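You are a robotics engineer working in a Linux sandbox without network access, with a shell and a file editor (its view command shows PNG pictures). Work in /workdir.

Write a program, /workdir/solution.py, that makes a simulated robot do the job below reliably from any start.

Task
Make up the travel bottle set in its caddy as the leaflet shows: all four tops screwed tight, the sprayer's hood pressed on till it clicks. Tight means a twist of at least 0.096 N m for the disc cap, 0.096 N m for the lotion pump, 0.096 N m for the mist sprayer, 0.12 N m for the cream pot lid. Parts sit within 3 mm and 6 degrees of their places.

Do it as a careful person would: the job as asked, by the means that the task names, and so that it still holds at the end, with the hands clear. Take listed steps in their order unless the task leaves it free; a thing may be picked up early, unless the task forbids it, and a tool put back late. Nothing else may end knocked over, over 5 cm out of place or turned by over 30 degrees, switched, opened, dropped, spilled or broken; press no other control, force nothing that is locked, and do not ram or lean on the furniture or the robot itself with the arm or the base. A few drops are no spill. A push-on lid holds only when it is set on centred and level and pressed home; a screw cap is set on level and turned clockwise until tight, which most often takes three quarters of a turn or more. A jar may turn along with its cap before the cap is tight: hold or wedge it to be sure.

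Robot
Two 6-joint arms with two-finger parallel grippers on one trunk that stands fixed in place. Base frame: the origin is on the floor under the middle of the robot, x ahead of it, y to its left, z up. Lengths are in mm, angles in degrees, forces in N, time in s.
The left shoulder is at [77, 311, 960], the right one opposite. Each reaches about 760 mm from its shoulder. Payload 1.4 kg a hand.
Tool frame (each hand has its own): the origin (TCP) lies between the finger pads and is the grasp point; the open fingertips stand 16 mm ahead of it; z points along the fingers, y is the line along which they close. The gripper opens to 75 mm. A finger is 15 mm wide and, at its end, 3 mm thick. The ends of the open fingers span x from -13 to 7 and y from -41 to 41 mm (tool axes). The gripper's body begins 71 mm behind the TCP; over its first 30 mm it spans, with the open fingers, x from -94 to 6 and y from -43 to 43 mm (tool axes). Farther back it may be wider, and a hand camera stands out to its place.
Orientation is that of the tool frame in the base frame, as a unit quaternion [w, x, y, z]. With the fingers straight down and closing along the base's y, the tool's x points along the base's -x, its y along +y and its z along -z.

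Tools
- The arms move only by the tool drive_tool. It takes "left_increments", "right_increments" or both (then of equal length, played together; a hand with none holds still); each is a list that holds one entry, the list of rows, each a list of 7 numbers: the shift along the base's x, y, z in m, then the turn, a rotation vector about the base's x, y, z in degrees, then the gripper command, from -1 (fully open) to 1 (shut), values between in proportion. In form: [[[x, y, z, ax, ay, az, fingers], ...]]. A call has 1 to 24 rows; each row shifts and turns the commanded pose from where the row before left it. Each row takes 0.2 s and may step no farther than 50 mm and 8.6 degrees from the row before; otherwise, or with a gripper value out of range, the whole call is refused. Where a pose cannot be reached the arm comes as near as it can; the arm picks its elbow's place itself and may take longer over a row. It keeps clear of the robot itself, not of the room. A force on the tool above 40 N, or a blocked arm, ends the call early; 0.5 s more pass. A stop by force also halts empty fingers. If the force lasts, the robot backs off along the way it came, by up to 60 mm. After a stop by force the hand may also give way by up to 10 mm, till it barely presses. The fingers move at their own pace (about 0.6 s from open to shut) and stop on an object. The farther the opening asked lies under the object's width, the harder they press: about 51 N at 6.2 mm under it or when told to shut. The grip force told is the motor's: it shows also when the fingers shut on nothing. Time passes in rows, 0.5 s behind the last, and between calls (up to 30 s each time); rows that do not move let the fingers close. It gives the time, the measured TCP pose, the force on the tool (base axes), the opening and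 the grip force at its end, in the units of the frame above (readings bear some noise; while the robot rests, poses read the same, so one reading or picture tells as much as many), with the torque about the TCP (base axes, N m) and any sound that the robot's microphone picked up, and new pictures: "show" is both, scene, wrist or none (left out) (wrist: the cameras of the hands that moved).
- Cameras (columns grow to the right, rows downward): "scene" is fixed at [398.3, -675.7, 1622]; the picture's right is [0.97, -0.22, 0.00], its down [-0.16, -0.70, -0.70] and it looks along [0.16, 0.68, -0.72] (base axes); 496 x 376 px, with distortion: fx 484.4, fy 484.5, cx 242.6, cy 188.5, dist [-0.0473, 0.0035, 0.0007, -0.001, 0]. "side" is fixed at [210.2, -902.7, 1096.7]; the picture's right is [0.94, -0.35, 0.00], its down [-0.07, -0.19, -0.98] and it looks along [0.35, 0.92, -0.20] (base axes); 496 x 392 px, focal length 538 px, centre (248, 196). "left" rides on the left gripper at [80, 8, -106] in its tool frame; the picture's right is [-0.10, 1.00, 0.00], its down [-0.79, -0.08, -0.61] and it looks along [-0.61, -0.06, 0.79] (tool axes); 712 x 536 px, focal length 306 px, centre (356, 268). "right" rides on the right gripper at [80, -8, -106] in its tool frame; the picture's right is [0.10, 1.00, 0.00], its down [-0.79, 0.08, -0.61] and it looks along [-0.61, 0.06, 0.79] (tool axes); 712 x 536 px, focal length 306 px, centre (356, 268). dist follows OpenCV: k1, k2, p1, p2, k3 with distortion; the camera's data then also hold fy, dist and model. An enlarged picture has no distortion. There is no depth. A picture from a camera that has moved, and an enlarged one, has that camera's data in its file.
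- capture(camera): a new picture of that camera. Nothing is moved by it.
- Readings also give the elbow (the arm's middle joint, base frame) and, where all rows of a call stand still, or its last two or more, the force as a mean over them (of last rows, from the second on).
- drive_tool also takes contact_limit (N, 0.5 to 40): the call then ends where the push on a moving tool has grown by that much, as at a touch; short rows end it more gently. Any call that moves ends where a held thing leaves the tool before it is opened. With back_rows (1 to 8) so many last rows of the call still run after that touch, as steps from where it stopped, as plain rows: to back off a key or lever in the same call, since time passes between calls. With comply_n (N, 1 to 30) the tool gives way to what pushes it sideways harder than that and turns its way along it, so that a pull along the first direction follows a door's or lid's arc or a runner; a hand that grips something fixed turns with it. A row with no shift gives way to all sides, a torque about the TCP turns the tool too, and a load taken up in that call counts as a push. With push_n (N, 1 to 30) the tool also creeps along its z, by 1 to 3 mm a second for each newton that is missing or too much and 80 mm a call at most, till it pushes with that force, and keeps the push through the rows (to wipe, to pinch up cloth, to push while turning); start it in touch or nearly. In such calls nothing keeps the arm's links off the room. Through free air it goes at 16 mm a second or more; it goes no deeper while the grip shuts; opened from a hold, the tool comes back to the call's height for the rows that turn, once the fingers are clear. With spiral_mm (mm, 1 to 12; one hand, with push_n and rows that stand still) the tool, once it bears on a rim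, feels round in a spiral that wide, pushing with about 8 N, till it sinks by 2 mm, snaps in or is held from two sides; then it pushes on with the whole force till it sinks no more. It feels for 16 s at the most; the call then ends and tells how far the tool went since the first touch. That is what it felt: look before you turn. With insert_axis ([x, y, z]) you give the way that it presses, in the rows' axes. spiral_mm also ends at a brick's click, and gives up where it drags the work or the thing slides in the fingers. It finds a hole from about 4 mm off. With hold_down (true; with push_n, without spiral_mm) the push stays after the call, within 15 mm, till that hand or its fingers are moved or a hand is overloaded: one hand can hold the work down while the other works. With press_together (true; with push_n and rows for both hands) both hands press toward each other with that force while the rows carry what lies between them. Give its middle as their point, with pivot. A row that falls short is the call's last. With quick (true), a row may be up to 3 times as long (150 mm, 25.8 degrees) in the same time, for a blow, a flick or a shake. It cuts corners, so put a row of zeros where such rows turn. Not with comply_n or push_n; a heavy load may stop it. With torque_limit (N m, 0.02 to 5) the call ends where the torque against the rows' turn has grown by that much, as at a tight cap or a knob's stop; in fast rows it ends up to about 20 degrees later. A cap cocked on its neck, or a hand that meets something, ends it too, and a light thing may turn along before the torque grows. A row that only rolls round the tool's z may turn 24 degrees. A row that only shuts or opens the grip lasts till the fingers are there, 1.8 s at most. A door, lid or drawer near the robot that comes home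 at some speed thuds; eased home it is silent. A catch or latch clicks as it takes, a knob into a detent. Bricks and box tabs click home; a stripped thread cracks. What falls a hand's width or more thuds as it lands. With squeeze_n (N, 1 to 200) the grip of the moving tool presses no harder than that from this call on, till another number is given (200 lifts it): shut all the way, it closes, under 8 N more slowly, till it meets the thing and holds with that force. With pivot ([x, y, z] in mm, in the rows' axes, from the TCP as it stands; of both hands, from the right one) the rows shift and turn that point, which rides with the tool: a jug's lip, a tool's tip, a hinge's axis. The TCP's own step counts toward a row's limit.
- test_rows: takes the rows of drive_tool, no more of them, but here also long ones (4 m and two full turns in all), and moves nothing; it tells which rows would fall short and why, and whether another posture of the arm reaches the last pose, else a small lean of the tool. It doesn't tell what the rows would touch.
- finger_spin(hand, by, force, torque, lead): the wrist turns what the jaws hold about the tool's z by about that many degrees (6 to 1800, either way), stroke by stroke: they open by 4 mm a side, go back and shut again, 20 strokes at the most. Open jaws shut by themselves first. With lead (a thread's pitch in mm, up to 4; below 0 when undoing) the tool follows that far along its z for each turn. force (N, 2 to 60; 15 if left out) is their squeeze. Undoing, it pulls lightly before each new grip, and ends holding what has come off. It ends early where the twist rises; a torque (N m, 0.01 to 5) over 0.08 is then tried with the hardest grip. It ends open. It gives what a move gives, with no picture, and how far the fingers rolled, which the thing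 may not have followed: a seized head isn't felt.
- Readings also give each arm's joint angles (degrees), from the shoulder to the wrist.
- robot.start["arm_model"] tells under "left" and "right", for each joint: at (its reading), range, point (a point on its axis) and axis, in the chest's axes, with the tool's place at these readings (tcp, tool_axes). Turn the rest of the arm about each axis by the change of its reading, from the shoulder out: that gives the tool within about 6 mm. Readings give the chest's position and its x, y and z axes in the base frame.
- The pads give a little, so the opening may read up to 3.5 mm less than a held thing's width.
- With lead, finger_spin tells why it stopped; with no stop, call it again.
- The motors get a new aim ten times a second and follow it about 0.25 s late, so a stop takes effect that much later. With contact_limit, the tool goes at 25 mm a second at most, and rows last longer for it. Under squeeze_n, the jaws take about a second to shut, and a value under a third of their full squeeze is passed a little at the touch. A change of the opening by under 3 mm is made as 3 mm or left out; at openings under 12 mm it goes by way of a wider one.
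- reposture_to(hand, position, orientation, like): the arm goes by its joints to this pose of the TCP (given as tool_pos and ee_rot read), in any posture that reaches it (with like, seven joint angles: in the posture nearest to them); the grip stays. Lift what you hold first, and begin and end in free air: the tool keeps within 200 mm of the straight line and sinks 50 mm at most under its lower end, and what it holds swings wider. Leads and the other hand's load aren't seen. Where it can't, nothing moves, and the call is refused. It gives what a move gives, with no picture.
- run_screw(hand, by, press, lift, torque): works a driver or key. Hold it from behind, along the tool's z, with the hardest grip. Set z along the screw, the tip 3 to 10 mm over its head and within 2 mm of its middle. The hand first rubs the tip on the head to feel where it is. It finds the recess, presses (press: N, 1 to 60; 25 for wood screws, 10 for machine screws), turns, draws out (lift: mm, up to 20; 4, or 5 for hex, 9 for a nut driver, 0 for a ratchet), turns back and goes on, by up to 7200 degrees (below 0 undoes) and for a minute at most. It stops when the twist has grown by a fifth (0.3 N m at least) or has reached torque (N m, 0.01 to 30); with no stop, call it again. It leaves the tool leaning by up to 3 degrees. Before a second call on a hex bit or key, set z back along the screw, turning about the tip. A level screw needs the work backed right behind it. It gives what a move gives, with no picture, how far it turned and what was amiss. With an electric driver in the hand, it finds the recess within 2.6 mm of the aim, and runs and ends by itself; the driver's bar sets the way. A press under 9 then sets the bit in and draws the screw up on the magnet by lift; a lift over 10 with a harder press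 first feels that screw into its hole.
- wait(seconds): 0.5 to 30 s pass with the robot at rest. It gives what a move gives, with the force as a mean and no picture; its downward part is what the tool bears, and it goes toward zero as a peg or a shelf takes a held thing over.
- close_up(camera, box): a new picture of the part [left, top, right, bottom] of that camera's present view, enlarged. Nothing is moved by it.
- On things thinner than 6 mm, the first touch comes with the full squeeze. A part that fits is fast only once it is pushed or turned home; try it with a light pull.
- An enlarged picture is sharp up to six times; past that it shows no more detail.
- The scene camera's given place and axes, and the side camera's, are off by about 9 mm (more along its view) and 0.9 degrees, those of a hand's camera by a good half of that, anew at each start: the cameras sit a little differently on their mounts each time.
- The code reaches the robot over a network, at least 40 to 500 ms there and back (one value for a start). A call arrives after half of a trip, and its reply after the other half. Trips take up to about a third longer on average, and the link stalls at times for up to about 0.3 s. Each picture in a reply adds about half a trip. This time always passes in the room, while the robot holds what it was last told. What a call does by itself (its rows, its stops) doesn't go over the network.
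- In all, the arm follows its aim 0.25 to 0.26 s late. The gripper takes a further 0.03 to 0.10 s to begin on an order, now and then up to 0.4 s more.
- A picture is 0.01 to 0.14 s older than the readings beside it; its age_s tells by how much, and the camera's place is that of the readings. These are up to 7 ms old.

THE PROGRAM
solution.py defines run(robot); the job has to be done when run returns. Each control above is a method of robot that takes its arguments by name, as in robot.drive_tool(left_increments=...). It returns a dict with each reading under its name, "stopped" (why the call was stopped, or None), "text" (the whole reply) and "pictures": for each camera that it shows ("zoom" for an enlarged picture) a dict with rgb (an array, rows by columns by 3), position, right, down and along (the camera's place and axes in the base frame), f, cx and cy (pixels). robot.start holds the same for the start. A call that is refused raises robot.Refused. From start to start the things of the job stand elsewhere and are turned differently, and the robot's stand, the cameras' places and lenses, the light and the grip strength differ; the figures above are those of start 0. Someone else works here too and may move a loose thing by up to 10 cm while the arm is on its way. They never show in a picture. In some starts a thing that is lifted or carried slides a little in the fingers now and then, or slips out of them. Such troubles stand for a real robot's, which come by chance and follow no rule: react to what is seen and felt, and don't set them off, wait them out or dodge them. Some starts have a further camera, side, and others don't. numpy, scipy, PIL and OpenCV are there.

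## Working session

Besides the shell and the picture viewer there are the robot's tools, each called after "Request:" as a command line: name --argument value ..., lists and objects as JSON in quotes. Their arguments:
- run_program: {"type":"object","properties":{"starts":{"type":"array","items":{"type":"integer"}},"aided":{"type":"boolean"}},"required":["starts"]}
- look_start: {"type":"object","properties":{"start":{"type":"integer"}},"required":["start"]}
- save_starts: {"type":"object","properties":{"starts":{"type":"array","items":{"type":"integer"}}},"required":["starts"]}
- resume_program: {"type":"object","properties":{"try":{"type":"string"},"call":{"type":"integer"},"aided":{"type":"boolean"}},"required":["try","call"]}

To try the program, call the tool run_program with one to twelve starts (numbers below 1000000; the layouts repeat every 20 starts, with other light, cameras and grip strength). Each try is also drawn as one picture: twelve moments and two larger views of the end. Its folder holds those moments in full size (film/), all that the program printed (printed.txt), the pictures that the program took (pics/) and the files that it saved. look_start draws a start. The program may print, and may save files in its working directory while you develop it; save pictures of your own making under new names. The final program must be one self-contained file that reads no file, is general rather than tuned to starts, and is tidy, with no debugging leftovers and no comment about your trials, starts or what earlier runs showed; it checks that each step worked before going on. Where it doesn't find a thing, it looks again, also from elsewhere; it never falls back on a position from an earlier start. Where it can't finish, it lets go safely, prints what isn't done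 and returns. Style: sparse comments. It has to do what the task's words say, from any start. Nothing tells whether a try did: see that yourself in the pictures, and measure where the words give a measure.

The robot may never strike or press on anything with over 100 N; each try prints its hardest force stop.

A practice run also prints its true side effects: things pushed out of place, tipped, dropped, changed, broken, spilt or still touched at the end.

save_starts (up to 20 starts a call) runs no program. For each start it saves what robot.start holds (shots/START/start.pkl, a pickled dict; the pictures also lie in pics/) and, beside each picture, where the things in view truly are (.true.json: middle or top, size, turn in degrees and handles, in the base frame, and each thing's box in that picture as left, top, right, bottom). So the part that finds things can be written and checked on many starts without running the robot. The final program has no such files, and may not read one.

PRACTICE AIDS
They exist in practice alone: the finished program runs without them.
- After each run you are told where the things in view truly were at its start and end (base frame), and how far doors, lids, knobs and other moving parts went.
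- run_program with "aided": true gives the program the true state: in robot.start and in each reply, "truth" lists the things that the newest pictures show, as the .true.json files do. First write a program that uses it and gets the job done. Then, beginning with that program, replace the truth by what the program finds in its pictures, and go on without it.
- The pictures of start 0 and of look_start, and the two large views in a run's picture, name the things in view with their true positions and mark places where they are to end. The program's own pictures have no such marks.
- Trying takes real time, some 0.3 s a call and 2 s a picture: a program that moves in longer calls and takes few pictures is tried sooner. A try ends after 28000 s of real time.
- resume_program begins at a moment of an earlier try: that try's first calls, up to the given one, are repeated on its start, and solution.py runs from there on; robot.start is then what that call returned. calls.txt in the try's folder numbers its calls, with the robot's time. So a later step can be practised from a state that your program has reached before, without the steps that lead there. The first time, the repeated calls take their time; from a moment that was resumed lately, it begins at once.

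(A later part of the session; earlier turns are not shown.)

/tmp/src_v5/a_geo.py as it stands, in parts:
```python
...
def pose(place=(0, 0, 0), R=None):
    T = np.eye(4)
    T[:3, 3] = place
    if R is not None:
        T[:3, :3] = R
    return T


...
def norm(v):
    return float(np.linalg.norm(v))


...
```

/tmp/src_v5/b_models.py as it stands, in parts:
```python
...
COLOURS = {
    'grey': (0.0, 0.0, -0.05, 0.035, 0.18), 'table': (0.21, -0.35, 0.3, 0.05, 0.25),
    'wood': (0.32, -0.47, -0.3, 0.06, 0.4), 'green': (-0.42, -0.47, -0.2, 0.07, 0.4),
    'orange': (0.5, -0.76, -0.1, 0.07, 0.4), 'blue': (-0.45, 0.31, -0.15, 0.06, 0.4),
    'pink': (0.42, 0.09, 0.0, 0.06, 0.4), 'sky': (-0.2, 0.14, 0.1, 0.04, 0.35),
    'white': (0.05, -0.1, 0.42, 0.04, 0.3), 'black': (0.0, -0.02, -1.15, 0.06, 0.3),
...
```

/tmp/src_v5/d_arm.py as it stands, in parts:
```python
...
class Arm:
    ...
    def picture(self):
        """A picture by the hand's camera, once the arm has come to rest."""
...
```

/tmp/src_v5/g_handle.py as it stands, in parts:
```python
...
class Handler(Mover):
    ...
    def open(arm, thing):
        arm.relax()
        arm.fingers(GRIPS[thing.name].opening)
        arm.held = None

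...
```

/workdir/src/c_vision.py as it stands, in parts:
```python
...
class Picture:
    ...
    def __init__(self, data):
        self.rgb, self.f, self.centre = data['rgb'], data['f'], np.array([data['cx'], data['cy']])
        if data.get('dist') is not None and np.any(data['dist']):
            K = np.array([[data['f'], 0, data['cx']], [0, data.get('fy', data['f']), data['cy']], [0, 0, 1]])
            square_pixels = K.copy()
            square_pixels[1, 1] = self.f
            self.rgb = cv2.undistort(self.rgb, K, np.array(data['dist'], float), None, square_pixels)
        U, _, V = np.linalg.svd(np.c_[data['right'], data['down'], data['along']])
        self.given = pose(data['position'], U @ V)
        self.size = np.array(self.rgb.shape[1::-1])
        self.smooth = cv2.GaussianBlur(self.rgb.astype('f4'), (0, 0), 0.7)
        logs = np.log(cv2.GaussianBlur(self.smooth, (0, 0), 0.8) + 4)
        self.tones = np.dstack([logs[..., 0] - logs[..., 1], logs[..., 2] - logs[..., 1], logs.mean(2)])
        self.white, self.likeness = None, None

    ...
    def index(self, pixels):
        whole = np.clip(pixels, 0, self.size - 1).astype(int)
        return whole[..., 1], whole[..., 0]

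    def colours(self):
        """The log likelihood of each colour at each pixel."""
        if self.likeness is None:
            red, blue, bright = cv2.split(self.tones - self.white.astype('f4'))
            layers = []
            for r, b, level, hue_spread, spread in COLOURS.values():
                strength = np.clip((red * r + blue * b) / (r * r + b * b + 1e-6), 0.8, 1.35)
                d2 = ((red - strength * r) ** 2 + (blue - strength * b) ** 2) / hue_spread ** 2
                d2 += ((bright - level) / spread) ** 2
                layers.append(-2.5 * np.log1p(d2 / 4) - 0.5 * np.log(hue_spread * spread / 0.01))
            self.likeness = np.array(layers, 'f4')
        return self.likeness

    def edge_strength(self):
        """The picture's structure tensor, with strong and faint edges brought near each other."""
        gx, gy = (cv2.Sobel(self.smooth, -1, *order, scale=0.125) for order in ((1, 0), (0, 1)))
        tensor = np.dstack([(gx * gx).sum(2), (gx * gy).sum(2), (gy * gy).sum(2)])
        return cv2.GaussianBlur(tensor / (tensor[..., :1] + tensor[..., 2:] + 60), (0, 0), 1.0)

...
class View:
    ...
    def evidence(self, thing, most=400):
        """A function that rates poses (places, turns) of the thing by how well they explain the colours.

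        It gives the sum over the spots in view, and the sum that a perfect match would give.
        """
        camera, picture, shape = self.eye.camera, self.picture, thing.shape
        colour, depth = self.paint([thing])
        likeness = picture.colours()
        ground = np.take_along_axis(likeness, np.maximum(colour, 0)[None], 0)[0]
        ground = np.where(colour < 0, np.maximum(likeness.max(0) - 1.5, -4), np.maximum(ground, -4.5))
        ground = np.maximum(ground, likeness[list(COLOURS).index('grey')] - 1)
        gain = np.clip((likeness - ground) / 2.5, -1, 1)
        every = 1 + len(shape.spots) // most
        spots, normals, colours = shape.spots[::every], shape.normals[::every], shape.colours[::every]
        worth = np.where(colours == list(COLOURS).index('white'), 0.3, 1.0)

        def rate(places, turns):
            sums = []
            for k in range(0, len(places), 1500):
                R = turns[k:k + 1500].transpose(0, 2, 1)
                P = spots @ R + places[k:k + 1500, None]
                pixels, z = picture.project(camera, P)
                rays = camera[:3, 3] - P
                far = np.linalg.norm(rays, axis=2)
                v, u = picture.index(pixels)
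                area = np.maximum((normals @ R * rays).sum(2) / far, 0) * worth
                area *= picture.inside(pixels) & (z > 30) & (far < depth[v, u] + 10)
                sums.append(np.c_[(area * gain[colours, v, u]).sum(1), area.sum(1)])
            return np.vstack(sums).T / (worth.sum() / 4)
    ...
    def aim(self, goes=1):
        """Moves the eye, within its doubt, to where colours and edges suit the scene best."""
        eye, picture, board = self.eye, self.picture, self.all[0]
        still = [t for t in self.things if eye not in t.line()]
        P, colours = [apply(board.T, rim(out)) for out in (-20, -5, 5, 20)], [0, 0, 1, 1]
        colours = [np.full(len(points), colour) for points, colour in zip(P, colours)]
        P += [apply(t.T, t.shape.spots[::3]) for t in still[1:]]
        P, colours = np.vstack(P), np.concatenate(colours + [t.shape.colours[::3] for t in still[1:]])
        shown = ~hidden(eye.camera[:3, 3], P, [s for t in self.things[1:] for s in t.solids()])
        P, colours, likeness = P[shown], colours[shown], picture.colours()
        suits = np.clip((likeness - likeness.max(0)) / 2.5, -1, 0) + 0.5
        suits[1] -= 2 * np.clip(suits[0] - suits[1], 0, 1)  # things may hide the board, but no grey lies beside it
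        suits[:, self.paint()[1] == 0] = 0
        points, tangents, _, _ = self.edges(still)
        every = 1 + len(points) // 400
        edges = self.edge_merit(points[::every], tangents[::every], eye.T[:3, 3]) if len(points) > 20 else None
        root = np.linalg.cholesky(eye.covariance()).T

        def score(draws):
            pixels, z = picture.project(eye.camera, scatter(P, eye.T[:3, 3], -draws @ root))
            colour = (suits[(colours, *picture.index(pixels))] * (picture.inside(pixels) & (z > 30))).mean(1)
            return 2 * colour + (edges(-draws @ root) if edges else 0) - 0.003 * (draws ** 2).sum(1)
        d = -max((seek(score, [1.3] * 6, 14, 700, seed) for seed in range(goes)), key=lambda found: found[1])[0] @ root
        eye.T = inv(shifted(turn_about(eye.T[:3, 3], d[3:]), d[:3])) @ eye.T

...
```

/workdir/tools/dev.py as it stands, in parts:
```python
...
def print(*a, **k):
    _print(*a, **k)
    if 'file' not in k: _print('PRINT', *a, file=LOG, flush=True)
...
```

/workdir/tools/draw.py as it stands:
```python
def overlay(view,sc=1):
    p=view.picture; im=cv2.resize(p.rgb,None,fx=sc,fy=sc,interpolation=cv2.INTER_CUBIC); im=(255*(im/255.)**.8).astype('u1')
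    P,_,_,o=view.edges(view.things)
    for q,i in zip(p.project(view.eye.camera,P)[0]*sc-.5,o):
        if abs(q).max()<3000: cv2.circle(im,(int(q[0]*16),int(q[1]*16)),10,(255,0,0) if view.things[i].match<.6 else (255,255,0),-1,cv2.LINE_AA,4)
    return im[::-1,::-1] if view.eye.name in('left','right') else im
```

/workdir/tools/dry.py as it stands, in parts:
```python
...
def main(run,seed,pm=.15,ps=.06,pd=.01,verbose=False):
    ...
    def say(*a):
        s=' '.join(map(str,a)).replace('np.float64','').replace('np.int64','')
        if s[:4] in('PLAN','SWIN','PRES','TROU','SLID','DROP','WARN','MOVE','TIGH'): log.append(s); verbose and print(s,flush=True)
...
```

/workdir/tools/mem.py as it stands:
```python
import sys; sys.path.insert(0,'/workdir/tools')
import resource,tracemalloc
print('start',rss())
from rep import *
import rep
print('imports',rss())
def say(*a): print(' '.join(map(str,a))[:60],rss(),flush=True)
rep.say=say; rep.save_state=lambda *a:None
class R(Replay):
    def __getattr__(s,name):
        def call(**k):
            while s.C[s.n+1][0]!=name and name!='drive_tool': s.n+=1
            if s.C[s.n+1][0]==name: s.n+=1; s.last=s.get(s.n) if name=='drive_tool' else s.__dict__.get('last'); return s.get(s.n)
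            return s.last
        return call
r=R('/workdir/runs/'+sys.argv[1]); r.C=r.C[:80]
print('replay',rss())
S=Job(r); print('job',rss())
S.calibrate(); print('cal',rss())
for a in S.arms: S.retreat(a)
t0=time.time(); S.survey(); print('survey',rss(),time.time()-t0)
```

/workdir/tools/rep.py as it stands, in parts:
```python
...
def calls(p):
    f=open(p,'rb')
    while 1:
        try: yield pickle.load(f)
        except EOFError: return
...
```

```bash
cd /workdir && python - <<'E'
p='src/c_vision.py'; s=open(p).read()
old=s[s.index("            red, blue, bright = cv2.split"):s.index("    def edge_strength")]
new='''            red, blue, bright = cv2.split(self.tones - self.white.astype('f4'))
            self.likeness, self.likeliest = np.empty((len(COLOURS), *red.shape), 'f2'), np.full_like(red, -99)
            for layer, (r, b, level, hue_spread, spread) in zip(self.likeness, COLOURS.values()):
                strength = np.clip((red * r + blue * b) / (r * r + b * b + 1e-6), 0.8, 1.35)
                d2 = ((red - strength * r) ** 2 + (blue - strength * b) ** 2) / hue_spread ** 2
                d2 += ((bright - level) / spread) ** 2
                layer[:] = likeness = -2.5 * np.log1p(d2 / 4) - 0.5 * float(np.log(hue_spread * spread / 0.01))
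                self.likeliest = np.maximum(self.likeliest, likeness)
        return self.likeness, self.likeliest

'''
s=s.replace(old,new)
s=s.replace('"""The log likelihood of each colour at each pixel."""','"""The log likelihood of each colour at each pixel, and that of the likeliest."""')
s=s.replace("self.white, self.likeness = None, None","self.white, self.likeness, self.likeliest = None, None, None")
s=s.replace('''        likeness = picture.colours()
        ground = np.take_along_axis(likeness, np.maximum(colour, 0)[None], 0)[0]
        ground = np.where(colour < 0, np.maximum(likeness.max(0) - 1.5, -4), np.maximum(ground, -4.5))
        ground = np.maximum(ground, likeness[list(COLOURS).index('grey')] - 1)
        gain = np.clip((likeness - ground) / 2.5, -1, 1)
''','''        likeness, likeliest = picture.colours()
        ground = np.take_along_axis(likeness, np.maximum(colour, 0)[None], 0)[0].astype('f4')
        ground = np.where(colour < 0, np.maximum(likeliest - 1.5, -4), np.maximum(ground, -4.5))
        ground = np.maximum(ground, likeness[list(COLOURS).index('grey')].astype('f4') - 1)
''')
s=s.replace('''            for k in range(0, len(places), 1500):
                R = turns[k:k + 1500].transpose(0, 2, 1)
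                P = spots @ R + places[k:k + 1500, None]
''','''            for k in range(0, len(places), 200):
                R = turns[k:k + 200].transpose(0, 2, 1)
                P = spots @ R + places[k:k + 200, None]
''')
s=s.replace('''                sums.append(np.c_[(area * gain[colours, v, u]).sum(1), area.sum(1)])''','''                gain = np.clip((likeness[colours, v, u] - ground[v, u]) / 2.5, -1, 1)
                sums.append(np.c_[(area * gain).sum(1), area.sum(1)])''')
s=s.replace('''        P, colours, likeness = P[shown], colours[shown], picture.colours()
        suits = np.clip((likeness - likeness.max(0)) / 2.5, -1, 0) + 0.5
''','''        P, colours = P[shown], colours[shown]
        suits = np.subtract(*picture.colours())
        for layer in suits:
            layer[:] = np.clip(layer / 2.5, -1, 0) + 0.5
''')
open(p,'w').write(s)
E
grep -n "colours()" src/*.py tools/draw.py tools/dev.py; python tools/mem.py 022_start1
```

```text
src/c_vision.py:267:        likeness, likeliest = picture.colours()
src/c_vision.py:320:        suits = np.subtract(*picture.colours())
start (12, 12)
imports (80, 80)
replay (111, 111)
job (115, 130)
fingers left 75 1.00 [  76.27    7.45 -103.7 ] (155, 199)
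fingers left 0 1.00 [  76.27    7.28 -103.78] (155, 199)
fingers right 75 1.00 [  84.15   -9.71 -107.15] (155, 200)
fingers right 0 1.00 [  84.25   -9.63 -107.02] (155, 200)
board [565.11  35.83 751.19  -0.38] [0.73] (150, 200)
cal (117, 200)
   review (278, 278)
   search caddy 5.06 [655. 105.   0.] (296, 296)
   search block 3.84 [ 665. -145.    0.] (299, 299)
   search green 2.45 [499. 235.  -0.] (299, 299)
   search orange 3.24 [499. 163.  -0.] (299, 299)
   search blue 4.00 [499.  85.  -0.] (299, 299)
   search pot 3.67 [499.   7.  -0.] (299, 299)
   search disc 3.54 [493. -77.  -0.] (299, 299)
   search lid 5.44 [ 481. -161.   -0.] (299, 299)
   search hood 5.42 [ 553. -185.    0.] (299, 299)
   search sprayer 2.27 [ 660.17 -187.51   65.41] (299, 299)
   search pump 2.37 [ 659.73 -111.51   65.4 ] (299, 299)
   review caddy 0.81/5.9 0.80/4359 block 0.64/6.4 0.95/985 g (301, 300)
survey (243, 300) 34.25203251838684
```

```bash
cd /workdir && grep -n -B22 -A6 "TROUBLE.*did not close" runs/022_start8/log.txt | sed 's/np.float64//g; s/np.int64//g' | cut -c1-230; grep -H -E "SWING|PLAN|PRESS" runs/022_start{1,4,8,9}/log.txt | sed 's/np.float64//g; s/np.int64//g; s/runs.022_//; s/.log.txt//' | cut -c1-100
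```

```text
622-      lid est-true [4.2 2.  0.6] lean 0.1/0 yaw -175/88.0 [799.0, 816.0]
623-   height 45.5 yaw -172 caddy [662.2   96.72 755.85] -1.6
624-      closed lid 40.9 [ 0.01 -0.11  0.28 -0.08 -0.07 -0.06]
625-   stroke lid 90 [ 0.05  0.    0.01  0.03  0.04 -0.02  0.03 -0.01 -0.01] base 0.03 40.9
626-      poor look 0.35
627-#1028 t=1596 look right innov [ -5.49  -3.36 -12.94  -1.07   1.64   0.49] all 0.81 board:0.50/62 caddy:0.75/373[-0.   0.  -0.  -0.  -0.   0.4] block:0.22/18 lid:0.90/173[ 0.6 -0.1 -0.4 -0.  -0.1 -0.4] 3.6s
628-      caddy est-true [ 2.9  1.8 -0.2] lean 0.0/0 yaw -3/-94.0 [748.0, 782.0]
629-      lid est-true [ 3.8  1.8 -0.5] lean 0.0/0 yaw 94/0.0 [798.0, 815.0]
630-   height 44.3 yaw 98 caddy [662.16  96.72 755.85] -1.2
631-      closed lid 40.3 [-1.78  0.34 -2.42  0.37  0.33 -0.06]
632-   stroke lid 90 [-0.02 -0.03  0.02  0.03  0.04  0.04  0.02 -0.02 -0.06] base 0.03 40.3
633-#1045 t=1623 look right innov [ 1.04  0.37  2.27  0.3  -0.44  0.01] all 0.85 board:0.88/65 caddy:0.89/349[ 0.1  0.3  0.  -0.   0.  -0.2] block:0.07/14 green:0.15/13 lid:0.94/159[-0.3  0.1  0.   0.   0.1 -0.1] 1.7s
634-      caddy est-true [ 3.   2.1 -0.2] lean 0.0/0 yaw -3/-93.0 [748.0, 782.0]
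635-      lid est-true [ 3.5  1.9 -0.3] lean 0.1/0 yaw 4/-88.0 [798.0, 814.0]
636-   height 43.6 yaw 8 caddy [662.23  97.   755.85] -1.4
637-      closed lid 41.2 [ 0.63  0.17 -0.87  0.02 -0.26  0.1 ]
638-   stroke lid 90 [ 0.03  0.    0.02 -0.01  0.01  0.   -0.02  0.03 -0.02] base 0.04 41.2
639-      poor look 0.29
640-#1061 t=1648 look right innov [ -7.06  -4.3  -16.64  -1.36   2.01   1.24] all 0.81 board:0.68/63 caddy:0.68/369[-0.4 -0.6 -0.  -0.  -0.   0.2] block:0.11/19 lid:0.95/173[-0.2 -0.5 -0.1 -0.  -0.   1.1] 4.3s
641-      caddy est-true [ 2.6  1.5 -0.2] lean 0.0/0 yaw -3/-94.0 [748.0, 782.0]
642-      lid est-true [ 3.3  1.4 -0.1] lean 0.0/0 yaw -85/-176.0 [797.0, 814.0]
643-   height 42.8 yaw -82 caddy [661.84  96.4  755.85] -1.1
644:TROUBLE ['lid'] the fingers did not close on the lid
645-#1069 t=1668 look right innov [ 0.91 -0.43 -1.3   0.24  0.09 -0.25] all 0.90 board:1.00/191 0.7s
646-#1071 t=1671 look right innov [ 0.12 -1.97 -1.16 -0.11  0.11 -0.22] all 0.88 board:0.98/105 0.7s
647-#1073 t=1673 look right innov [ 0.69 -1.31 -0.1  -0.   -0.04 -0.15] all 0.89 board:1.00/81 0.7s
648-#1076 t=1682 look left innov [ 0.28 -0.61 -0.24 -0.06 -0.03 -0.  ] all 0.81 board:1.00/201 0.7s
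649-#1078 t=1685 look left innov [-0.11 -0.37 -0.04 -0.04  0.07  0.16] all 0.87 board:1.00/139 0.7s
650-#1080 t=1688 look left innov [ 0.07 -0.79 -0.01 -0.   -0.03 -0.05] all 0.88 board:1.00/93 0.8s
start1:PLAN green left ((-0.3114655340874748), 50) caddy [ 0. 96.  6.]
start1:PLAN orange left ((-0.41552679490055766), 50) caddy [ 0. 32.  6.]
start1:PLAN blue left ((-0.4637019141663643), 50) caddy [  0. -32.   6.]
start1:PLAN pot left ((-0.44626073752974804), 56) caddy [  0. -98.   6.]
start1:PLAN disc left ((0), 50) green [ 0.   0.  82.8]
start1:SWING left 50 -64 48
start1:PLAN pump left ((-16), 70) orange [ 0.   0.  82.8]
start1:SWING left 62 -76 44
start1:PLAN sprayer right ((0), 70) blue [ 0.   0.  82.8]
start1:SWING left 50 -68 24
start1:PLAN hood left ((-48), 50) sprayer [ 0.   0.  18.4]
start1:PRESS left [(-20), 42]
start1:PLAN lid left ((0), 50) pot [ 0.   0.  46.8]
start1:PLAN lid left ((-32), 50) pot [ 0.   0.  46.8]
start1:SWING right 62 -8 64
start4:PLAN green left ((0.14896541616840153), 50) caddy [ 0. 96.  6.]
start4:PLAN orange left ((0.22005689991205912), 50) caddy [ 0. 32.  6.]
start4:PLAN blue left ((-0.04319696948932261), 50) caddy [  0. -32.   6.]
start4:PLAN pot left ((0.029056721378225348), 56) caddy [  0. -98.   6.]
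start4:PLAN disc left ((0), 50) green [ 0.   0.  82.8]
start4:SWING left 50 -60 44
start4:PLAN pump right ((0), 76) orange [ 0.   0.  82.8]
start4:SWING left 62 -72 40
start4:PLAN sprayer right ((0), 62) blue [ 0.   0.  82.8]
start4:SWING left 50 -60 20
start4:PLAN hood right ((0), 50) board [-60.  25.   0.]
start4:PLAN hood left ((0), 50) sprayer [ 0.   0.  18.4]
start4:PRESS left [(-20), 46]
start4:PLAN lid right ((0), 50) pot [ 0.   0.  46.8]
start4:SWING right 56 -8 68
start8:PLAN green left ((2.0383135115877735), 50) caddy [ 0. 96.  6.]
start8:PLAN orange left ((1.339069113263534), 50) caddy [ 0. 32.  6.]
start8:PLAN blue left ((1.4943038541782911), 50) caddy [  0. -32.   6.]
start8:PLAN pot left ((1.4114852238894713), 56) caddy [  0. -98.   6.]
start8:PLAN disc left ((0), 50) green [ 0.   0.  82.8]
start8:SWING left 50 -60 44
start8:PLAN pump right ((0), 70) orange [ 0.   0.  82.8]
start8:SWING left 62 -72 44
start8:PLAN sprayer right ((0), 62) blue [ 0.   0.  82.8]
start8:SWING left 50 -64 24
start8:PLAN hood right ((0), 50) board [-60.  25.   0.]
start8:PLAN hood left ((0), 50) sprayer [ 0.   0.  18.4]
start8:PRESS left [(-20), 42]
start8:PLAN lid left ((0), 50) pot [ 0.   0.  46.8]
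start8:SWING right 56 -12 76
start8:SWING right 56 -12 72
start9:PLAN green left ((-0.6242252444482546), 50) caddy [ 0. 96.  6.]
start9:PLAN orange left ((-0.8037120297610656), 50) caddy [ 0. 32.  6.]
start9:PLAN blue left ((-1.0523258110038327), 50) caddy [  0. -32.   6.]
start9:PLAN pot left ((-0.9969161524256407), 56) caddy [  0. -98.   6.]
start9:PLAN disc left ((0), 50) green [ 0.   0.  82.8]
start9:SWING left 50 -60 40
start9:PLAN pump right ((0), 76) orange [ 0.   0.  82.8]
start9:SWING left 62 -72 40
start9:PLAN sprayer right ((0), 70) blue [ 0.   0.  82.8]
start9:SWING left 50 -56 16
start9:PLAN hood right ((0), 50) board [-60.  25.   0.]
start9:PLAN hood left ((0), 50) sprayer [ 0.   0.  18.4]
start9:PRESS left [(-20), 46]
start9:PLAN lid left ((-8), 50) pot [ 0.   0.  46.8]
start9:SWING right 62 -12 64
```

```bash
cd /workdir && cat tools/jo.py; python tools/jo.py 022_start8 right 1018 1066 | cut -c1-200
```

```text
import sys; sys.path.insert(0,'/workdir/tools')
from rep import *
run,a,i0,i1=sys.argv[1],sys.argv[2],int(sys.argv[3]),int(sys.argv[4])
C=list(calls('/workdir/runs/%s/calls.pkl'%run))
def rd(r,a):
    w,x,y,z=r[a+'_ee_rot']; return pose(r[a+'_tool_pos'],Rotation.from_quat([x,y,z,w]).as_matrix())
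cmd=rd(C[0][2],a); sh=np.array(C[0][2]['chest position'])+(60,300*(1 if a=='left' else -1),0)
for i,(n,k,r) in enumerate(C):
    rows=k.get(a+'_increments',[[]])[0]
    for row in rows: cmd=nudged(cmd,np.array(row[:6])*(1000,1000,1000,1,1,1))
    if i0<=i<=i1:
        if a+'_joint angles' in r: print(i,n[:5],len(rows),'t=%.1f'%r['time'],np.delete(r[a+'_joint angles'],2),'cmd',posture(sh,cmd)[0].round(1),gap(cmd,rd(r,a)).round(1),r[a+'_contact_force'],r[a+'_opening'])
        else: print(i,n,[(np.array(p['position']),p.get('age_s')) for p in r['pictures'].values()])
    if r.get('stopped') or 'out of reach' in r['text']: cmd=rd(r,a)
1018 drive 4 t=1580.4 [ 23.6  61.6  62.    0.9  63.5 -20.1] cmd [ 23.8  61.9  62.4   1.8  25.1 -19.8] [ -4.2  -3.8 -11.   -1.3   1.5  -0.9] [2.7, -0.4, 2.7] 40.9
1019 drive 4 t=1581.8 [ 26.   58.4  68.8  -5.9  75.1 -10.9] cmd [ 26.1  58.8  69.5  -5.1  13.9 -10.6] [ -4.3  -5.2 -11.9  -1.1   1.6  -0.9] [-0.3, -0.3, 2.4] 40.9
1020 drive 4 t=1583.2 [28.5 57.2 71.3 -8.3 86.7 -2.3] cmd [28.6 57.4 72.5 -8.   2.1 -2.2] [ -5.6  -6.  -12.4  -1.4   1.3  -1.1] [0.5, 1.2, 2.2] 40.9
1021 drive 4 t=1584.6 [31.3 57.2 71.6 -8.5 99.2  6. ] cmd [31.2 58.5 71.9 -6.9 -9.7  6. ] [ -7.2  -7.5 -22.   -2.    2.8  -0.6] [-1.3, -0.1, 1.7] 40.9
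1022 drive 4 t=1586.0 [ 33.8  59.1  67.5  -4.3 110.8  14.6] cmd [ 33.7  60.3  67.7  -2.2 -21.3  14.8] [ -7.6  -7.8 -21.   -2.    2.8  -0.6] [-1.9, -1.2, 2.6] 40.9
1023 drive 4 t=1587.4 [ 35.9  63.   58.7   4.8 121.5  24.4] cmd [ 35.8  64.2  58.8   7.  -32.1  24.8] [ -7.9  -8.2 -20.   -2.1   2.7  -0.8] [-0.4, -0.5, 2.2] 40.9
1024 drive 4 t=1588.8 [ 37.8  71.   41.3  20.9 131.4  36.5] cmd [ 37.6  72.4  41.   23.8 -41.6  37. ] [ -8.1  -9.1 -19.7  -2.2   3.   -0.6] [0.2, -0.1, 0.5] 40.9
1025 drive 3 t=1590.0 [ 37.8  71.4  40.3  21.4 131.5  36.4] cmd [ 37.9  71.2  41.   21.3 -41.5  36.6] [-2.  -0.9 -3.1 -0.2  0.4 -0.1] [0.8, 0.8, 1.4] 40.9
1026 drive 3 t=1591.4 [ 37.9  71.4  40.3  21.4 131.5  36.4] cmd [ 37.9  71.2  41.   21.3 -41.5  36.6] [-1.9 -1.  -3.  -0.2  0.4 -0.1] [2.6, 0.8, -0.5] 58.0
1027 drive 20 t=1596.0 [ 20.8  72.7  38.   21.9  48.8 -37.2] cmd [ 20.7  74.   36.   23.4  41.5 -37.2] [-0.6 -1.9 -5.6 -0.2  0.9  0.1] [-7.4, -1.6, 1.2] 58.0
1028 capture [(array([ 615.3, -111.7,  822.8]), 0.095)]
1029 drive 4 t=1600.4 [ 20.8  73.6  35.   22.4  48.7 -36.7] cmd [ 20.7  73.3  35.7  21.6  41.3 -36.1] [ 0.3 -0.9  0.4  0.3  0.  -0.3] [-3.1, -1.4, 0.0] 58.0
1030 drive 6 t=1602.8 [ 20.8  73.3  36.3  21.5  48.4 -36.3] cmd [ 20.7  73.3  35.7  21.6  41.3 -36.1] [ 2.7 -1.8  3.4 -0.  -0.4 -0.3] [-0.4, 0.0, 0.8] 40.3
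1031 drive 3 t=1604.0 [ 21.5  70.6  41.9  17.4  50.9 -33.1] cmd [ 21.6  69.8  44.6  16.6  38.3 -32.6] [-5.  -3.5 -8.8 -0.6  1.3 -0.8] [3.7, -0.4, 4.4] 40.3
1032 drive 3 t=1605.2 [ 21.8  67.3  49.2  11.4  53.  -29.9] cmd [ 22.   67.5  49.8  12.1  36.  -29.6] [ -4.2  -2.9 -10.   -1.1   1.5  -0.8] [2.4, 1.2, 1.9] 40.3
1033 drive 4 t=1606.6 [ 23.7  61.2  62.3  -1.1  63.6 -19.3] cmd [ 23.9  61.7  63.   -0.4  25.6 -18.9] [ -5.3  -2.3 -12.3  -0.9   1.8  -0.8] [3.2, 1.0, 3.3] 40.3
1034 drive 4 t=1608.0 [ 26.2  58.2  68.9  -7.6  75.1 -10.6] cmd [26.1 58.7 70.  -7.1 14.4 -9.9] [ -6.3  -5.1 -15.6  -0.7   2.2  -0.8] [2.7, 0.9, 2.8] 40.3
1035 drive 4 t=1609.3 [ 28.6  56.8  72.2 -11.   87.   -2.6] cmd [28.6 57.5 72.9 -9.8  2.6 -1.7] [ -7.5  -4.8 -17.1  -0.7   2.6  -0.9] [0.3, -0.4, 2.4] 40.3
1036 drive 4 t=1610.7 [ 31.4  57.2  71.6 -10.4  99.3   5.4] cmd [31.2 58.8 72.3 -8.7 -9.4  6.4] [ -9.6  -7.5 -28.1  -1.3   3.7  -0.8] [-2.8, -2.0, 3.8] 40.3
1037 drive 4 t=1612.1 [ 33.7  58.9  67.6  -6.  111.3  14. ] cmd [ 33.6  60.6  68.1  -4.1 -21.   15.1] [-10.4  -5.9 -28.6  -1.3   3.7  -0.4] [-1.7, -0.4, 2.8] 40.3
1038 drive 4 t=1613.5 [ 35.9  62.9  58.6   3.4 122.8  24.1] cmd [ 35.8  64.5  59.3   5.1 -31.9  24.9] [-10.3  -5.2 -28.8  -1.4   3.7   0.3] [0.8, -0.1, 3.7] 40.3
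1039 drive 4 t=1614.9 [ 37.6  71.3  40.4  20.3 132.6  36.2] cmd [ 37.5  72.5  41.7  21.6 -41.5  36.8] [-10.3  -4.6 -27.5  -1.2   3.5   0.4] [-2.2, -1.1, 2.1] 40.3
1040 drive 3 t=1616.1 [ 37.8  71.3  39.9  20.6 132.8  36.1] cmd [ 37.7  71.2  40.7  20.1 -42.8  36.4] [-1.1 -1.1 -3.4  0.1  0.2 -0.2] [-1.3, -1.0, 0.1] 40.3
1041 drive 3 t=1617.5 [ 37.7  71.3  41.1  19.7 132.8  36. ] cmd [ 37.7  71.2  40.7  20.1 -42.8  36.4] [-0.1  0.5  3.4  0.4 -0.2 -0.2] [1.0, 0.2, -0.1] 58.3
1042 drive 20 t=1622.2 [ 20.8  73.1  38.   22.   49.  -37.2] cmd [ 20.6  74.1  36.   22.9  41.4 -37. ] [ 1.5 -0.6  0.2  0.2  0.1  0. ] [-2.8, 0.3, 0.2] 58.3
1043 capture [(array([ 612.4, -113.7,  815.5]), 0.119)]
1044 wait 0 t=1623.4 [ 20.8  73.2  37.3  22.1  49.  -37.2] cmd [ 20.6  74.1  36.   22.9  41.4 -37. ] [-0.1 -1.6 -2.5  0.1  0.6  0.1] [-4.5, -0.8, -1.1] 58.3
1045 capture [(array([ 615.9, -112.1,  820.5]), 0.113)]
1046 drive 3 t=1624.8 [ 20.9  74.1  35.2  23.1  49.  -37.2] cmd [ 20.8  74.4  35.2  23.5  41.1 -37.1] [-1.7 -2.  -4.5 -0.1  0.8 -0. ] [-1.7, -0.2, 0.1] 58.3
1047 drive 3 t=1626.0 [ 20.8  74.5  34.9  23.8  49.  -37.2] cmd [ 20.8  74.7  35.   23.8  41.2 -37.1] [-1.1 -1.5 -3.   0.1  0.5 -0.1] [-5.7, -1.3, 0.4] 58.3
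1048 drive 6 t=1628.6 [ 20.9  74.7  34.8  23.6  49.  -37.4] cmd [ 20.8  74.7  35.   23.8  41.2 -37.1] [-1.5 -2.  -2.2  0.1  0.7 -0.2] [0.0, 0.1, 0.0] 41.2
1049 drive 3 t=1629.8 [ 21.5  71.5  41.3  18.9  51.6 -34.1] cmd [ 21.5  71.3  42.9  19.   37.9 -33.8] [ -5.4  -3.7 -10.3  -0.8   1.6  -0.6] [5.2, 0.6, 3.4] 41.2
1050 drive 3 t=1630.9 [ 21.9  68.6  47.3  14.2  53.6 -31.2] cmd [ 21.9  68.8  48.5  14.2  35.5 -30.7] [ -4.1  -3.3 -10.1  -0.8   1.4  -0.7] [3.0, 1.5, 1.4] 41.2
1051 drive 4 t=1632.3 [ 23.7  62.4  60.8   1.5  63.6 -20.3] cmd [ 23.8  62.5  62.2   1.3  25.3 -19.9] [ -4.3  -4.4 -11.1  -1.    1.2  -1. ] [2.1, 1.0, 2.5] 41.2
1052 drive 4 t=1633.7 [ 25.8  58.9  68.9  -6.7  74.7 -10.9] cmd [ 26.   59.3  69.5  -5.8  14.1 -10.7] [ -5.2  -3.7 -12.1  -1.3   1.6  -0.9] [0.5, -0.3, 3.0] 41.2
1053 drive 4 t=1635.1 [28.6 57.5 71.9 -9.7 86.9 -2.4] cmd [28.5 57.9 72.6 -8.7  2.3 -2.4] [ -4.9  -6.2 -12.4  -1.2   1.5  -0.7] [0.3, -0.2, 2.2] 41.2
1054 drive 4 t=1636.5 [31.2 57.7 71.6 -9.3 98.8  5.7] cmd [31.1 59.  72.1 -7.7 -9.6  5.8] [ -7.6  -8.3 -22.5  -2.    2.7  -0.7] [-1.3, -0.6, 2.4] 41.2
1055 drive 4 t=1637.9 [ 33.8  59.6  67.5  -5.1 110.8  14.4] cmd [ 33.5  60.7  68.   -3.2 -21.1  14.5] [ -7.4  -9.1 -21.5  -2.    2.7  -0.5] [-1.7, -1.4, 2.2] 41.2
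1056 drive 4 t=1639.3 [ 35.9  63.4  58.8   3.9 121.6  24.3] cmd [ 35.7  64.5  59.3   5.9 -32.   24.5] [ -7.6  -9.3 -20.4  -2.1   2.8  -0.7] [-0.4, 0.3, 3.1] 41.2
1057 drive 4 t=1640.7 [ 37.7  71.3  41.7  19.8 131.5  36.1] cmd [ 37.5  72.5  41.8  22.4 -41.5  36.5] [ -7.6  -9.3 -19.1  -2.1   3.   -0.5] [-2.2, -3.1, 0.8] 41.2
1058 drive 3 t=1641.8 [ 38.   71.8  40.5  20.6 131.8  36.3] cmd [ 37.8  71.3  42.2  19.8 -41.7  36.5] [-1.1 -3.4 -3.7  0.1  0.3 -0.2] [-4.5, -4.3, 1.3] 41.2
1059 drive 3 t=1643.2 [ 37.8  71.8  40.6  20.6 131.8  36.3] cmd [ 37.8  71.3  42.2  19.8 -41.7  36.5] [-2.1 -1.6 -3.9  0.1  0.3  0. ] [-1.0, -0.4, 0.8] 58.3
1060 drive 20 t=1647.8 [ 20.9  72.8  37.3  22.   49.2 -37. ] cmd [ 20.6  74.4  35.8  23.2  41.4 -37. ] [ -1.7  -2.7 -10.5  -0.2   1.4   0.2] [-7.9, -2.2, 0.5] 58.3
1061 capture [(array([ 616.2, -110.8,  824.8]), 0.105)]
1062 drive 4 t=1653.0 [ 20.9  72.2  37.5  20.2  49.9 -35.4] cmd [ 20.7  71.4  37.7  19.5  40.4 -35. ] [ 2.7 -1.   9.5  0.7 -0.8 -0.3] [-2.2, -1.6, -0.6] 58.3
1063 drive 6 t=1656.6 [ 20.9  71.7  37.2  19.8  49.7 -35.1] cmd [ 20.7  71.4  37.7  19.5  40.4 -35. ] [ 0.  -2.   1.   0.  -0.1 -0.2] [-1.6, 0.0, -0.6] 0.0
1064 drive 0 t=1657.7 [ 20.9  71.7  37.2  19.8  49.7 -35.1] cmd [ 20.7  71.4  37.7  19.5  40.4 -35. ] [ 0.  -2.   1.   0.  -0.1 -0.2] [-2.0, -1.3, -0.3] 0.0
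1065 drive 3 t=1658.9 [ 20.9  71.6  37.2  19.2  49.8 -34.9] cmd [ 20.7  71.1  37.2  19.5  40.5 -34.7] [ 0.5 -2.   6.1  0.3 -0.1 -0.1] [1.4, 0.6, -0.7] 0.0
1066 drive 8 t=1661.2 [ 17.1  59.   55.1  16.   46.9 -37.9] cmd [ 16.9  58.6  54.3  16.8  43.4 -38.4] [ 1.5 -1.4  8.2  0.2 -0.7  0.3] [1.1, 0.0, -0.6] 0.0
```

```bash
cd /workdir && cat > tools/elb.py <<'E'
import sys; sys.path.insert(0,'/workdir/tools')
from rep import *
import re
rows=[]
def rd(r,a):
    w,x,y,z=r[a+'_ee_rot']; return pose(r[a+'_tool_pos'],Rotation.from_quat([x,y,z,w]).as_matrix())
for run in sum([glob.glob('/workdir/runs/%s_start*'%k) for k in sys.argv[1:]],[]):
    C=list(calls(run+'/calls.pkl'))
    inn={int(m[1]):(m[2],np.array(m[3].split(),float)) for m in re.finditer(r'#(\d+) t=\d+ look (\w+) innov \[([^\]]*)\]',open(run+'/log.txt').read())}
    for n,(a,d) in inn.items():
        if n<40: continue
        i=n
        while C[i][0]!='drive_tool' or a+'_increments' not in C[i][1]: i-=1
        q=np.delete(C[i][2][a+'_joint angles'],2)
        rows.append((q[2],norm(d[:3]),n-i,norm(np.array(C[i][2][a+'_contact_force'])),run[-11:],n,a,q))
A=np.array([r[:4] for r in rows])
for lo,hi in zip([0,38,40,42,44,46,48,52,56,60,70,90],[38,40,42,44,46,48,52,56,60,70,90,180]):
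    m=(A[:,0]>=lo)&(A[:,0]<hi)
    if m.any(): print(lo,hi,m.sum(),'innov med %.1f p90 %.1f max %.1f'%(np.median(A[m,1]),np.percentile(A[m,1],90),A[m,1].max()),'waited %.2f'%(A[m,2]>1).mean(),'force %.1f'%np.median(A[m,3]))
for r in rows:
    if r[1]>4.5: print('%.1f %.1f %d %.1f'%r[:4],*r[4:])
E
python tools/elb.py 021 022
```

```text
0 38 26 innov med 0.5 p90 15.4 max 24.3 waited 0.27 force 3.2
38 40 42 innov med 0.6 p90 2.5 max 14.5 waited 0.07 force 2.4
40 42 75 innov med 0.4 p90 2.6 max 4.4 waited 0.19 force 2.5
42 44 83 innov med 0.3 p90 0.9 max 2.4 waited 0.04 force 1.8
44 46 102 innov med 0.3 p90 1.0 max 4.3 waited 0.07 force 2.1
46 48 113 innov med 0.3 p90 0.9 max 1.7 waited 0.03 force 2.3
48 52 164 innov med 0.4 p90 0.8 max 5.6 waited 0.02 force 1.6
52 56 87 innov med 0.4 p90 0.8 max 1.4 waited 0.03 force 1.4
56 60 60 innov med 0.5 p90 1.0 max 2.5 waited 0.02 force 1.5
60 70 126 innov med 0.4 p90 0.7 max 4.9 waited 0.02 force 1.3
70 90 356 innov med 0.5 p90 1.0 max 3.5 waited 0.02 force 1.3
90 180 427 innov med 0.5 p90 1.0 max 8.5 waited 0.00 force 1.1
38.5 8.3 3 6.9 /021_start6 339 left [ 18.6  65.5  38.5  44.3 135.2  57.9]
34.4 15.5 3 6.5 /021_start6 368 left [ 18.7  66.5  34.4  45.3 135.7  57.4]
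28.6 24.3 3 6.7 /021_start6 457 left [ -4.9  71.8  28.6  56.6  20.7 -74.3]
109.1 8.5 1 0.8 /021_start6 622 right [ 10.7  41.  109.1 -35.4  90.9  -0.3]
65.7 4.9 3 3.3 /021_start6 669 right [ 44.4  60.6  65.7  -5.  130.3  16.6]
24.8 15.2 3 5.0 /021_start1 210 left [ 18.1  72.2  24.8  57.4 135.4  67.3]
106.1 4.9 1 0.9 /021_start8 531 right [ 15.6  33.7 106.1 -19.1 105.3   9.7]
48.0 5.6 1 1.1 /022_start8 387 right [37.  61.1 48.  -4.5 89.4 -0.9]
38.0 14.5 1 7.7 /022_start8 1028 right [ 20.8  72.7  38.   21.9  48.8 -37.2]
37.3 18.6 1 8.2 /022_start8 1061 right [ 20.9  72.8  37.3  22.   49.2 -37. ]
108.7 5.3 1 0.6 /022_start7 554 right [ 14.   36.7 108.7 -27.7 100.    5.8]
113.5 4.6 1 0.7 /022_start1 577 right [ 15.8  38.2 113.5 -38.7 105.    3.1]
113.9 7.4 1 0.4 022_start10 333 right [ 26.1  41.3 113.9 -49.4 115.4   5.5]
112.2 5.6 1 0.6 /022_start9 443 right [ 25.8  40.9 112.2 -46.1 114.6   6.3]
```

View /workdir/runs/022_start8/ov/1061.jpg

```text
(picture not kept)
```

```bash
cd /workdir && ls runs/004_start0/pics | grep zoom | grep png; cat start0/pics/000_scene.json | head -50; ls start0/pics; python - <<'E'
import pickle,sys
sys.path.insert(0,'tools')
from rep import calls
C=list(calls('runs/022_start1/calls.pkl'))
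import json
tr=C[0][2]['truth']
print(json.dumps(tr,default=str)[:5000])
E
```

```text
006_zoom.png
007_zoom.png
008_zoom.png
014_zoom.png
015_zoom.png
016_zoom.png
017_zoom.png
027_zoom.png
028_zoom.png
034_zoom.png
035_zoom.png
041_zoom.png
042_zoom.png
043_zoom.png
044_zoom.png
050_zoom.png
051_zoom.png
062_zoom.png
063_zoom.png
064_zoom.png
065_zoom.png
071_zoom.png
072_zoom.png
073_zoom.png
079_zoom.png
080_zoom.png
081_zoom.png
082_zoom.png
083_zoom.png
089_zoom.png
090_zoom.png
091_zoom.png
097_zoom.png
103_zoom.png
104_zoom.png
105_zoom.png
111_zoom.png
112_zoom.png
113_zoom.png
124_zoom.png
125_zoom.png
{"position": [398.3, -675.7, 1622.0], "right": [0.9747, -0.2234, 0.0], "down": [-0.1598, -0.6973, -0.6988], "along": [0.1561, 0.6811, -0.7154], "f": 484.4, "cx": 242.6, "cy": 188.5, "fy": 484.5, "dist": [-0.0473, 0.0035, 0.0007, -0.001, 0], "model": "radial", "age_s": 0.048}000_left.json
000_left.png
000_right.json
000_right.png
000_scene.json
000_scene.png
000_side.json
000_side.png
[{"name": "green refill bottle", "centre": [500.0, 235.0, 792.0], "size": [34.0, 34.0, 89.0], "yaw": -90.0, "tilt": 0, "foot_top_z": [748.0, 837.0]}, {"name": "orange refill bottle", "centre": [500.0, 160.0, 792.0], "size": [34.0, 34.0, 89.0], "yaw": -90.0, "tilt": 0, "foot_top_z": [748.0, 837.0]}, {"name": "blue refill bottle", "centre": [500.0, 85.0, 792.0], "size": [34.0, 34.0, 89.0], "yaw": -90.0, "tilt": 0, "foot_top_z": [748.0, 837.0]}, {"name": "pink cream pot", "centre": [500.0, 5.0, 773.0], "size": [42.0, 42.0, 51.0], "yaw": -90.0, "tilt": 0, "foot_top_z": [748.0, 799.0]}, {"name": "disc cap", "centre": [490.0, -75.0, 760.0], "size": [26.0, 26.0, 24.0], "yaw": -90.0, "tilt": 0, "foot_top_z": [748.0, 772.0]}, {"name": "lotion pump", "centre": [656.0, -110.0, 803.0], "size":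 [26.0, 33.0, 98.0], "yaw": -90.0, "tilt": 0, "foot_top_z": [754.0, 851.0]}, {"name": "mist sprayer", "centre": [660.0, -185.0, 802.0], "size": [26.0, 26.0, 97.0], "yaw": -90.0, "tilt": 0, "foot_top_z": [754.0, 851.0]}, {"name": "sprayer hood", "centre": [555.0, -185.0, 761.0], "size": [26.0, 26.0, 26.0], "yaw": 180.0, "tilt": 0, "foot_top_z": [748.0, 773.0]}, {"name": "cream pot lid", "centre": [480.0, -160.0, 756.0], "size": [42.0, 42.0, 16.0], "yaw": -90.0, "tilt": 0, "foot_top_z": [748.0, 764.0]}, {"name": "grey work board", "centre": [575.0, 25.0, 777.0], "size": [520.0, 300.0, 74.0], "yaw": -90.0, "tilt": 0, "foot_top_z": [740.0, 814.0]}, {"name": "bottle caddy", "centre": [655.0, 110.0, 765.0], "size": [270.0, 80.0, 34.0], "yaw": -90.0, "tilt": 0, "foot_top_z": [748.0, 782.0]}]
```

```bash
cd /workdir && cat tools/mont.py; python tools/mont.py /tmp/m.png 7 0.3 runs/004_start0/pics/*zoom.png
```

```text
import sys
from PIL import Image, ImageDraw
def mont(files,out,cols=3,scale=1.0):
    ims=[Image.open(f).convert('RGB') for f in files]
    if scale!=1: ims=[i.resize((int(i.width*scale),int(i.height*scale)),Image.LANCZOS) for i in ims]
    w=max(i.width for i in ims);h=max(i.height for i in ims)
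    rows=(len(ims)+cols-1)//cols
    W=Image.new('RGB',(w*min(cols,len(ims)),h*rows))
    for k,im in enumerate(ims):
        ImageDraw.Draw(im).text((3,3),files[k].split('/')[-1],fill=(255,255,0))
        W.paste(im,((k%cols)*w,(k//cols)*h))
    W.save(out)
if __name__=='__main__':
    mont(sys.argv[4:],sys.argv[1],int(sys.argv[2]),float(sys.argv[3]))
```

View /tmp/m.png

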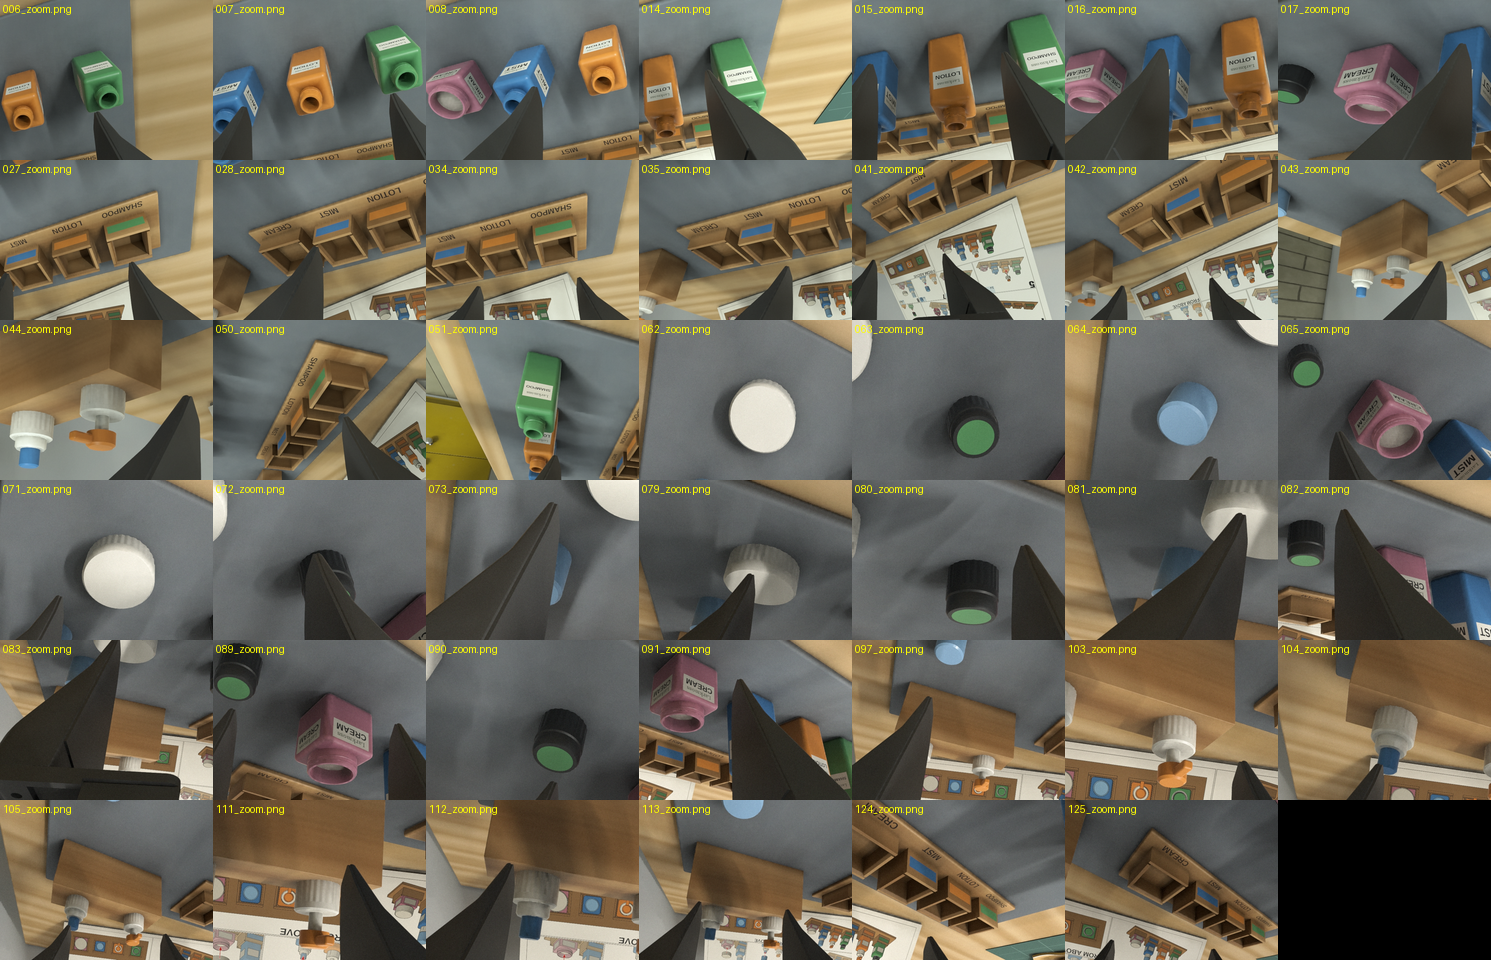

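View /workdir/runs/022_start4/film.png

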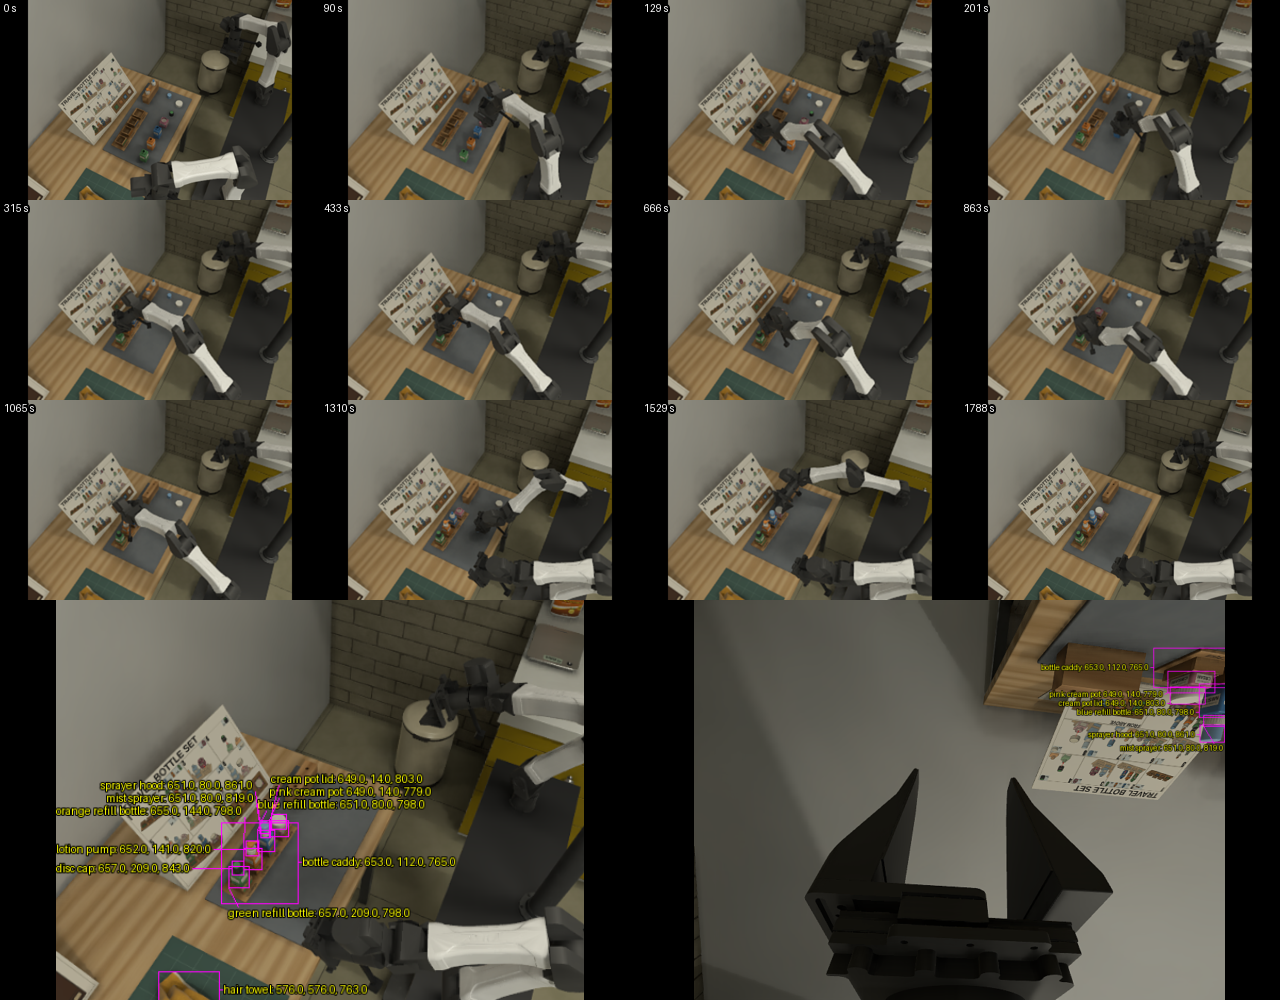

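```bash
cd /workdir && ls runs | head -12; ls runs/00[123]*/pics/*zoom*.png | head -30; python tools/mont.py /tmp/m.png 3 0.7 $(ls runs/00[123]*/pics/*zoom*.png | head -9)
```

```text
002_start0
003_start1
004_start0
005_start1
006_start0
006_start1
006_start15
006_start16
006_start2
006_start5
006_start8
006_start9
runs/002_start0/pics/001_zoom.png
runs/002_start0/pics/002_zoom.png
runs/002_start0/pics/003_zoom.png
runs/002_start0/pics/004_zoom.png
runs/002_start0/pics/005_zoom.png
runs/002_start0/pics/006_zoom.png
runs/002_start0/pics/007_zoom.png
runs/002_start0/pics/008_zoom.png
runs/002_start0/pics/009_zoom.png
runs/002_start0/pics/010_zoom.png
```

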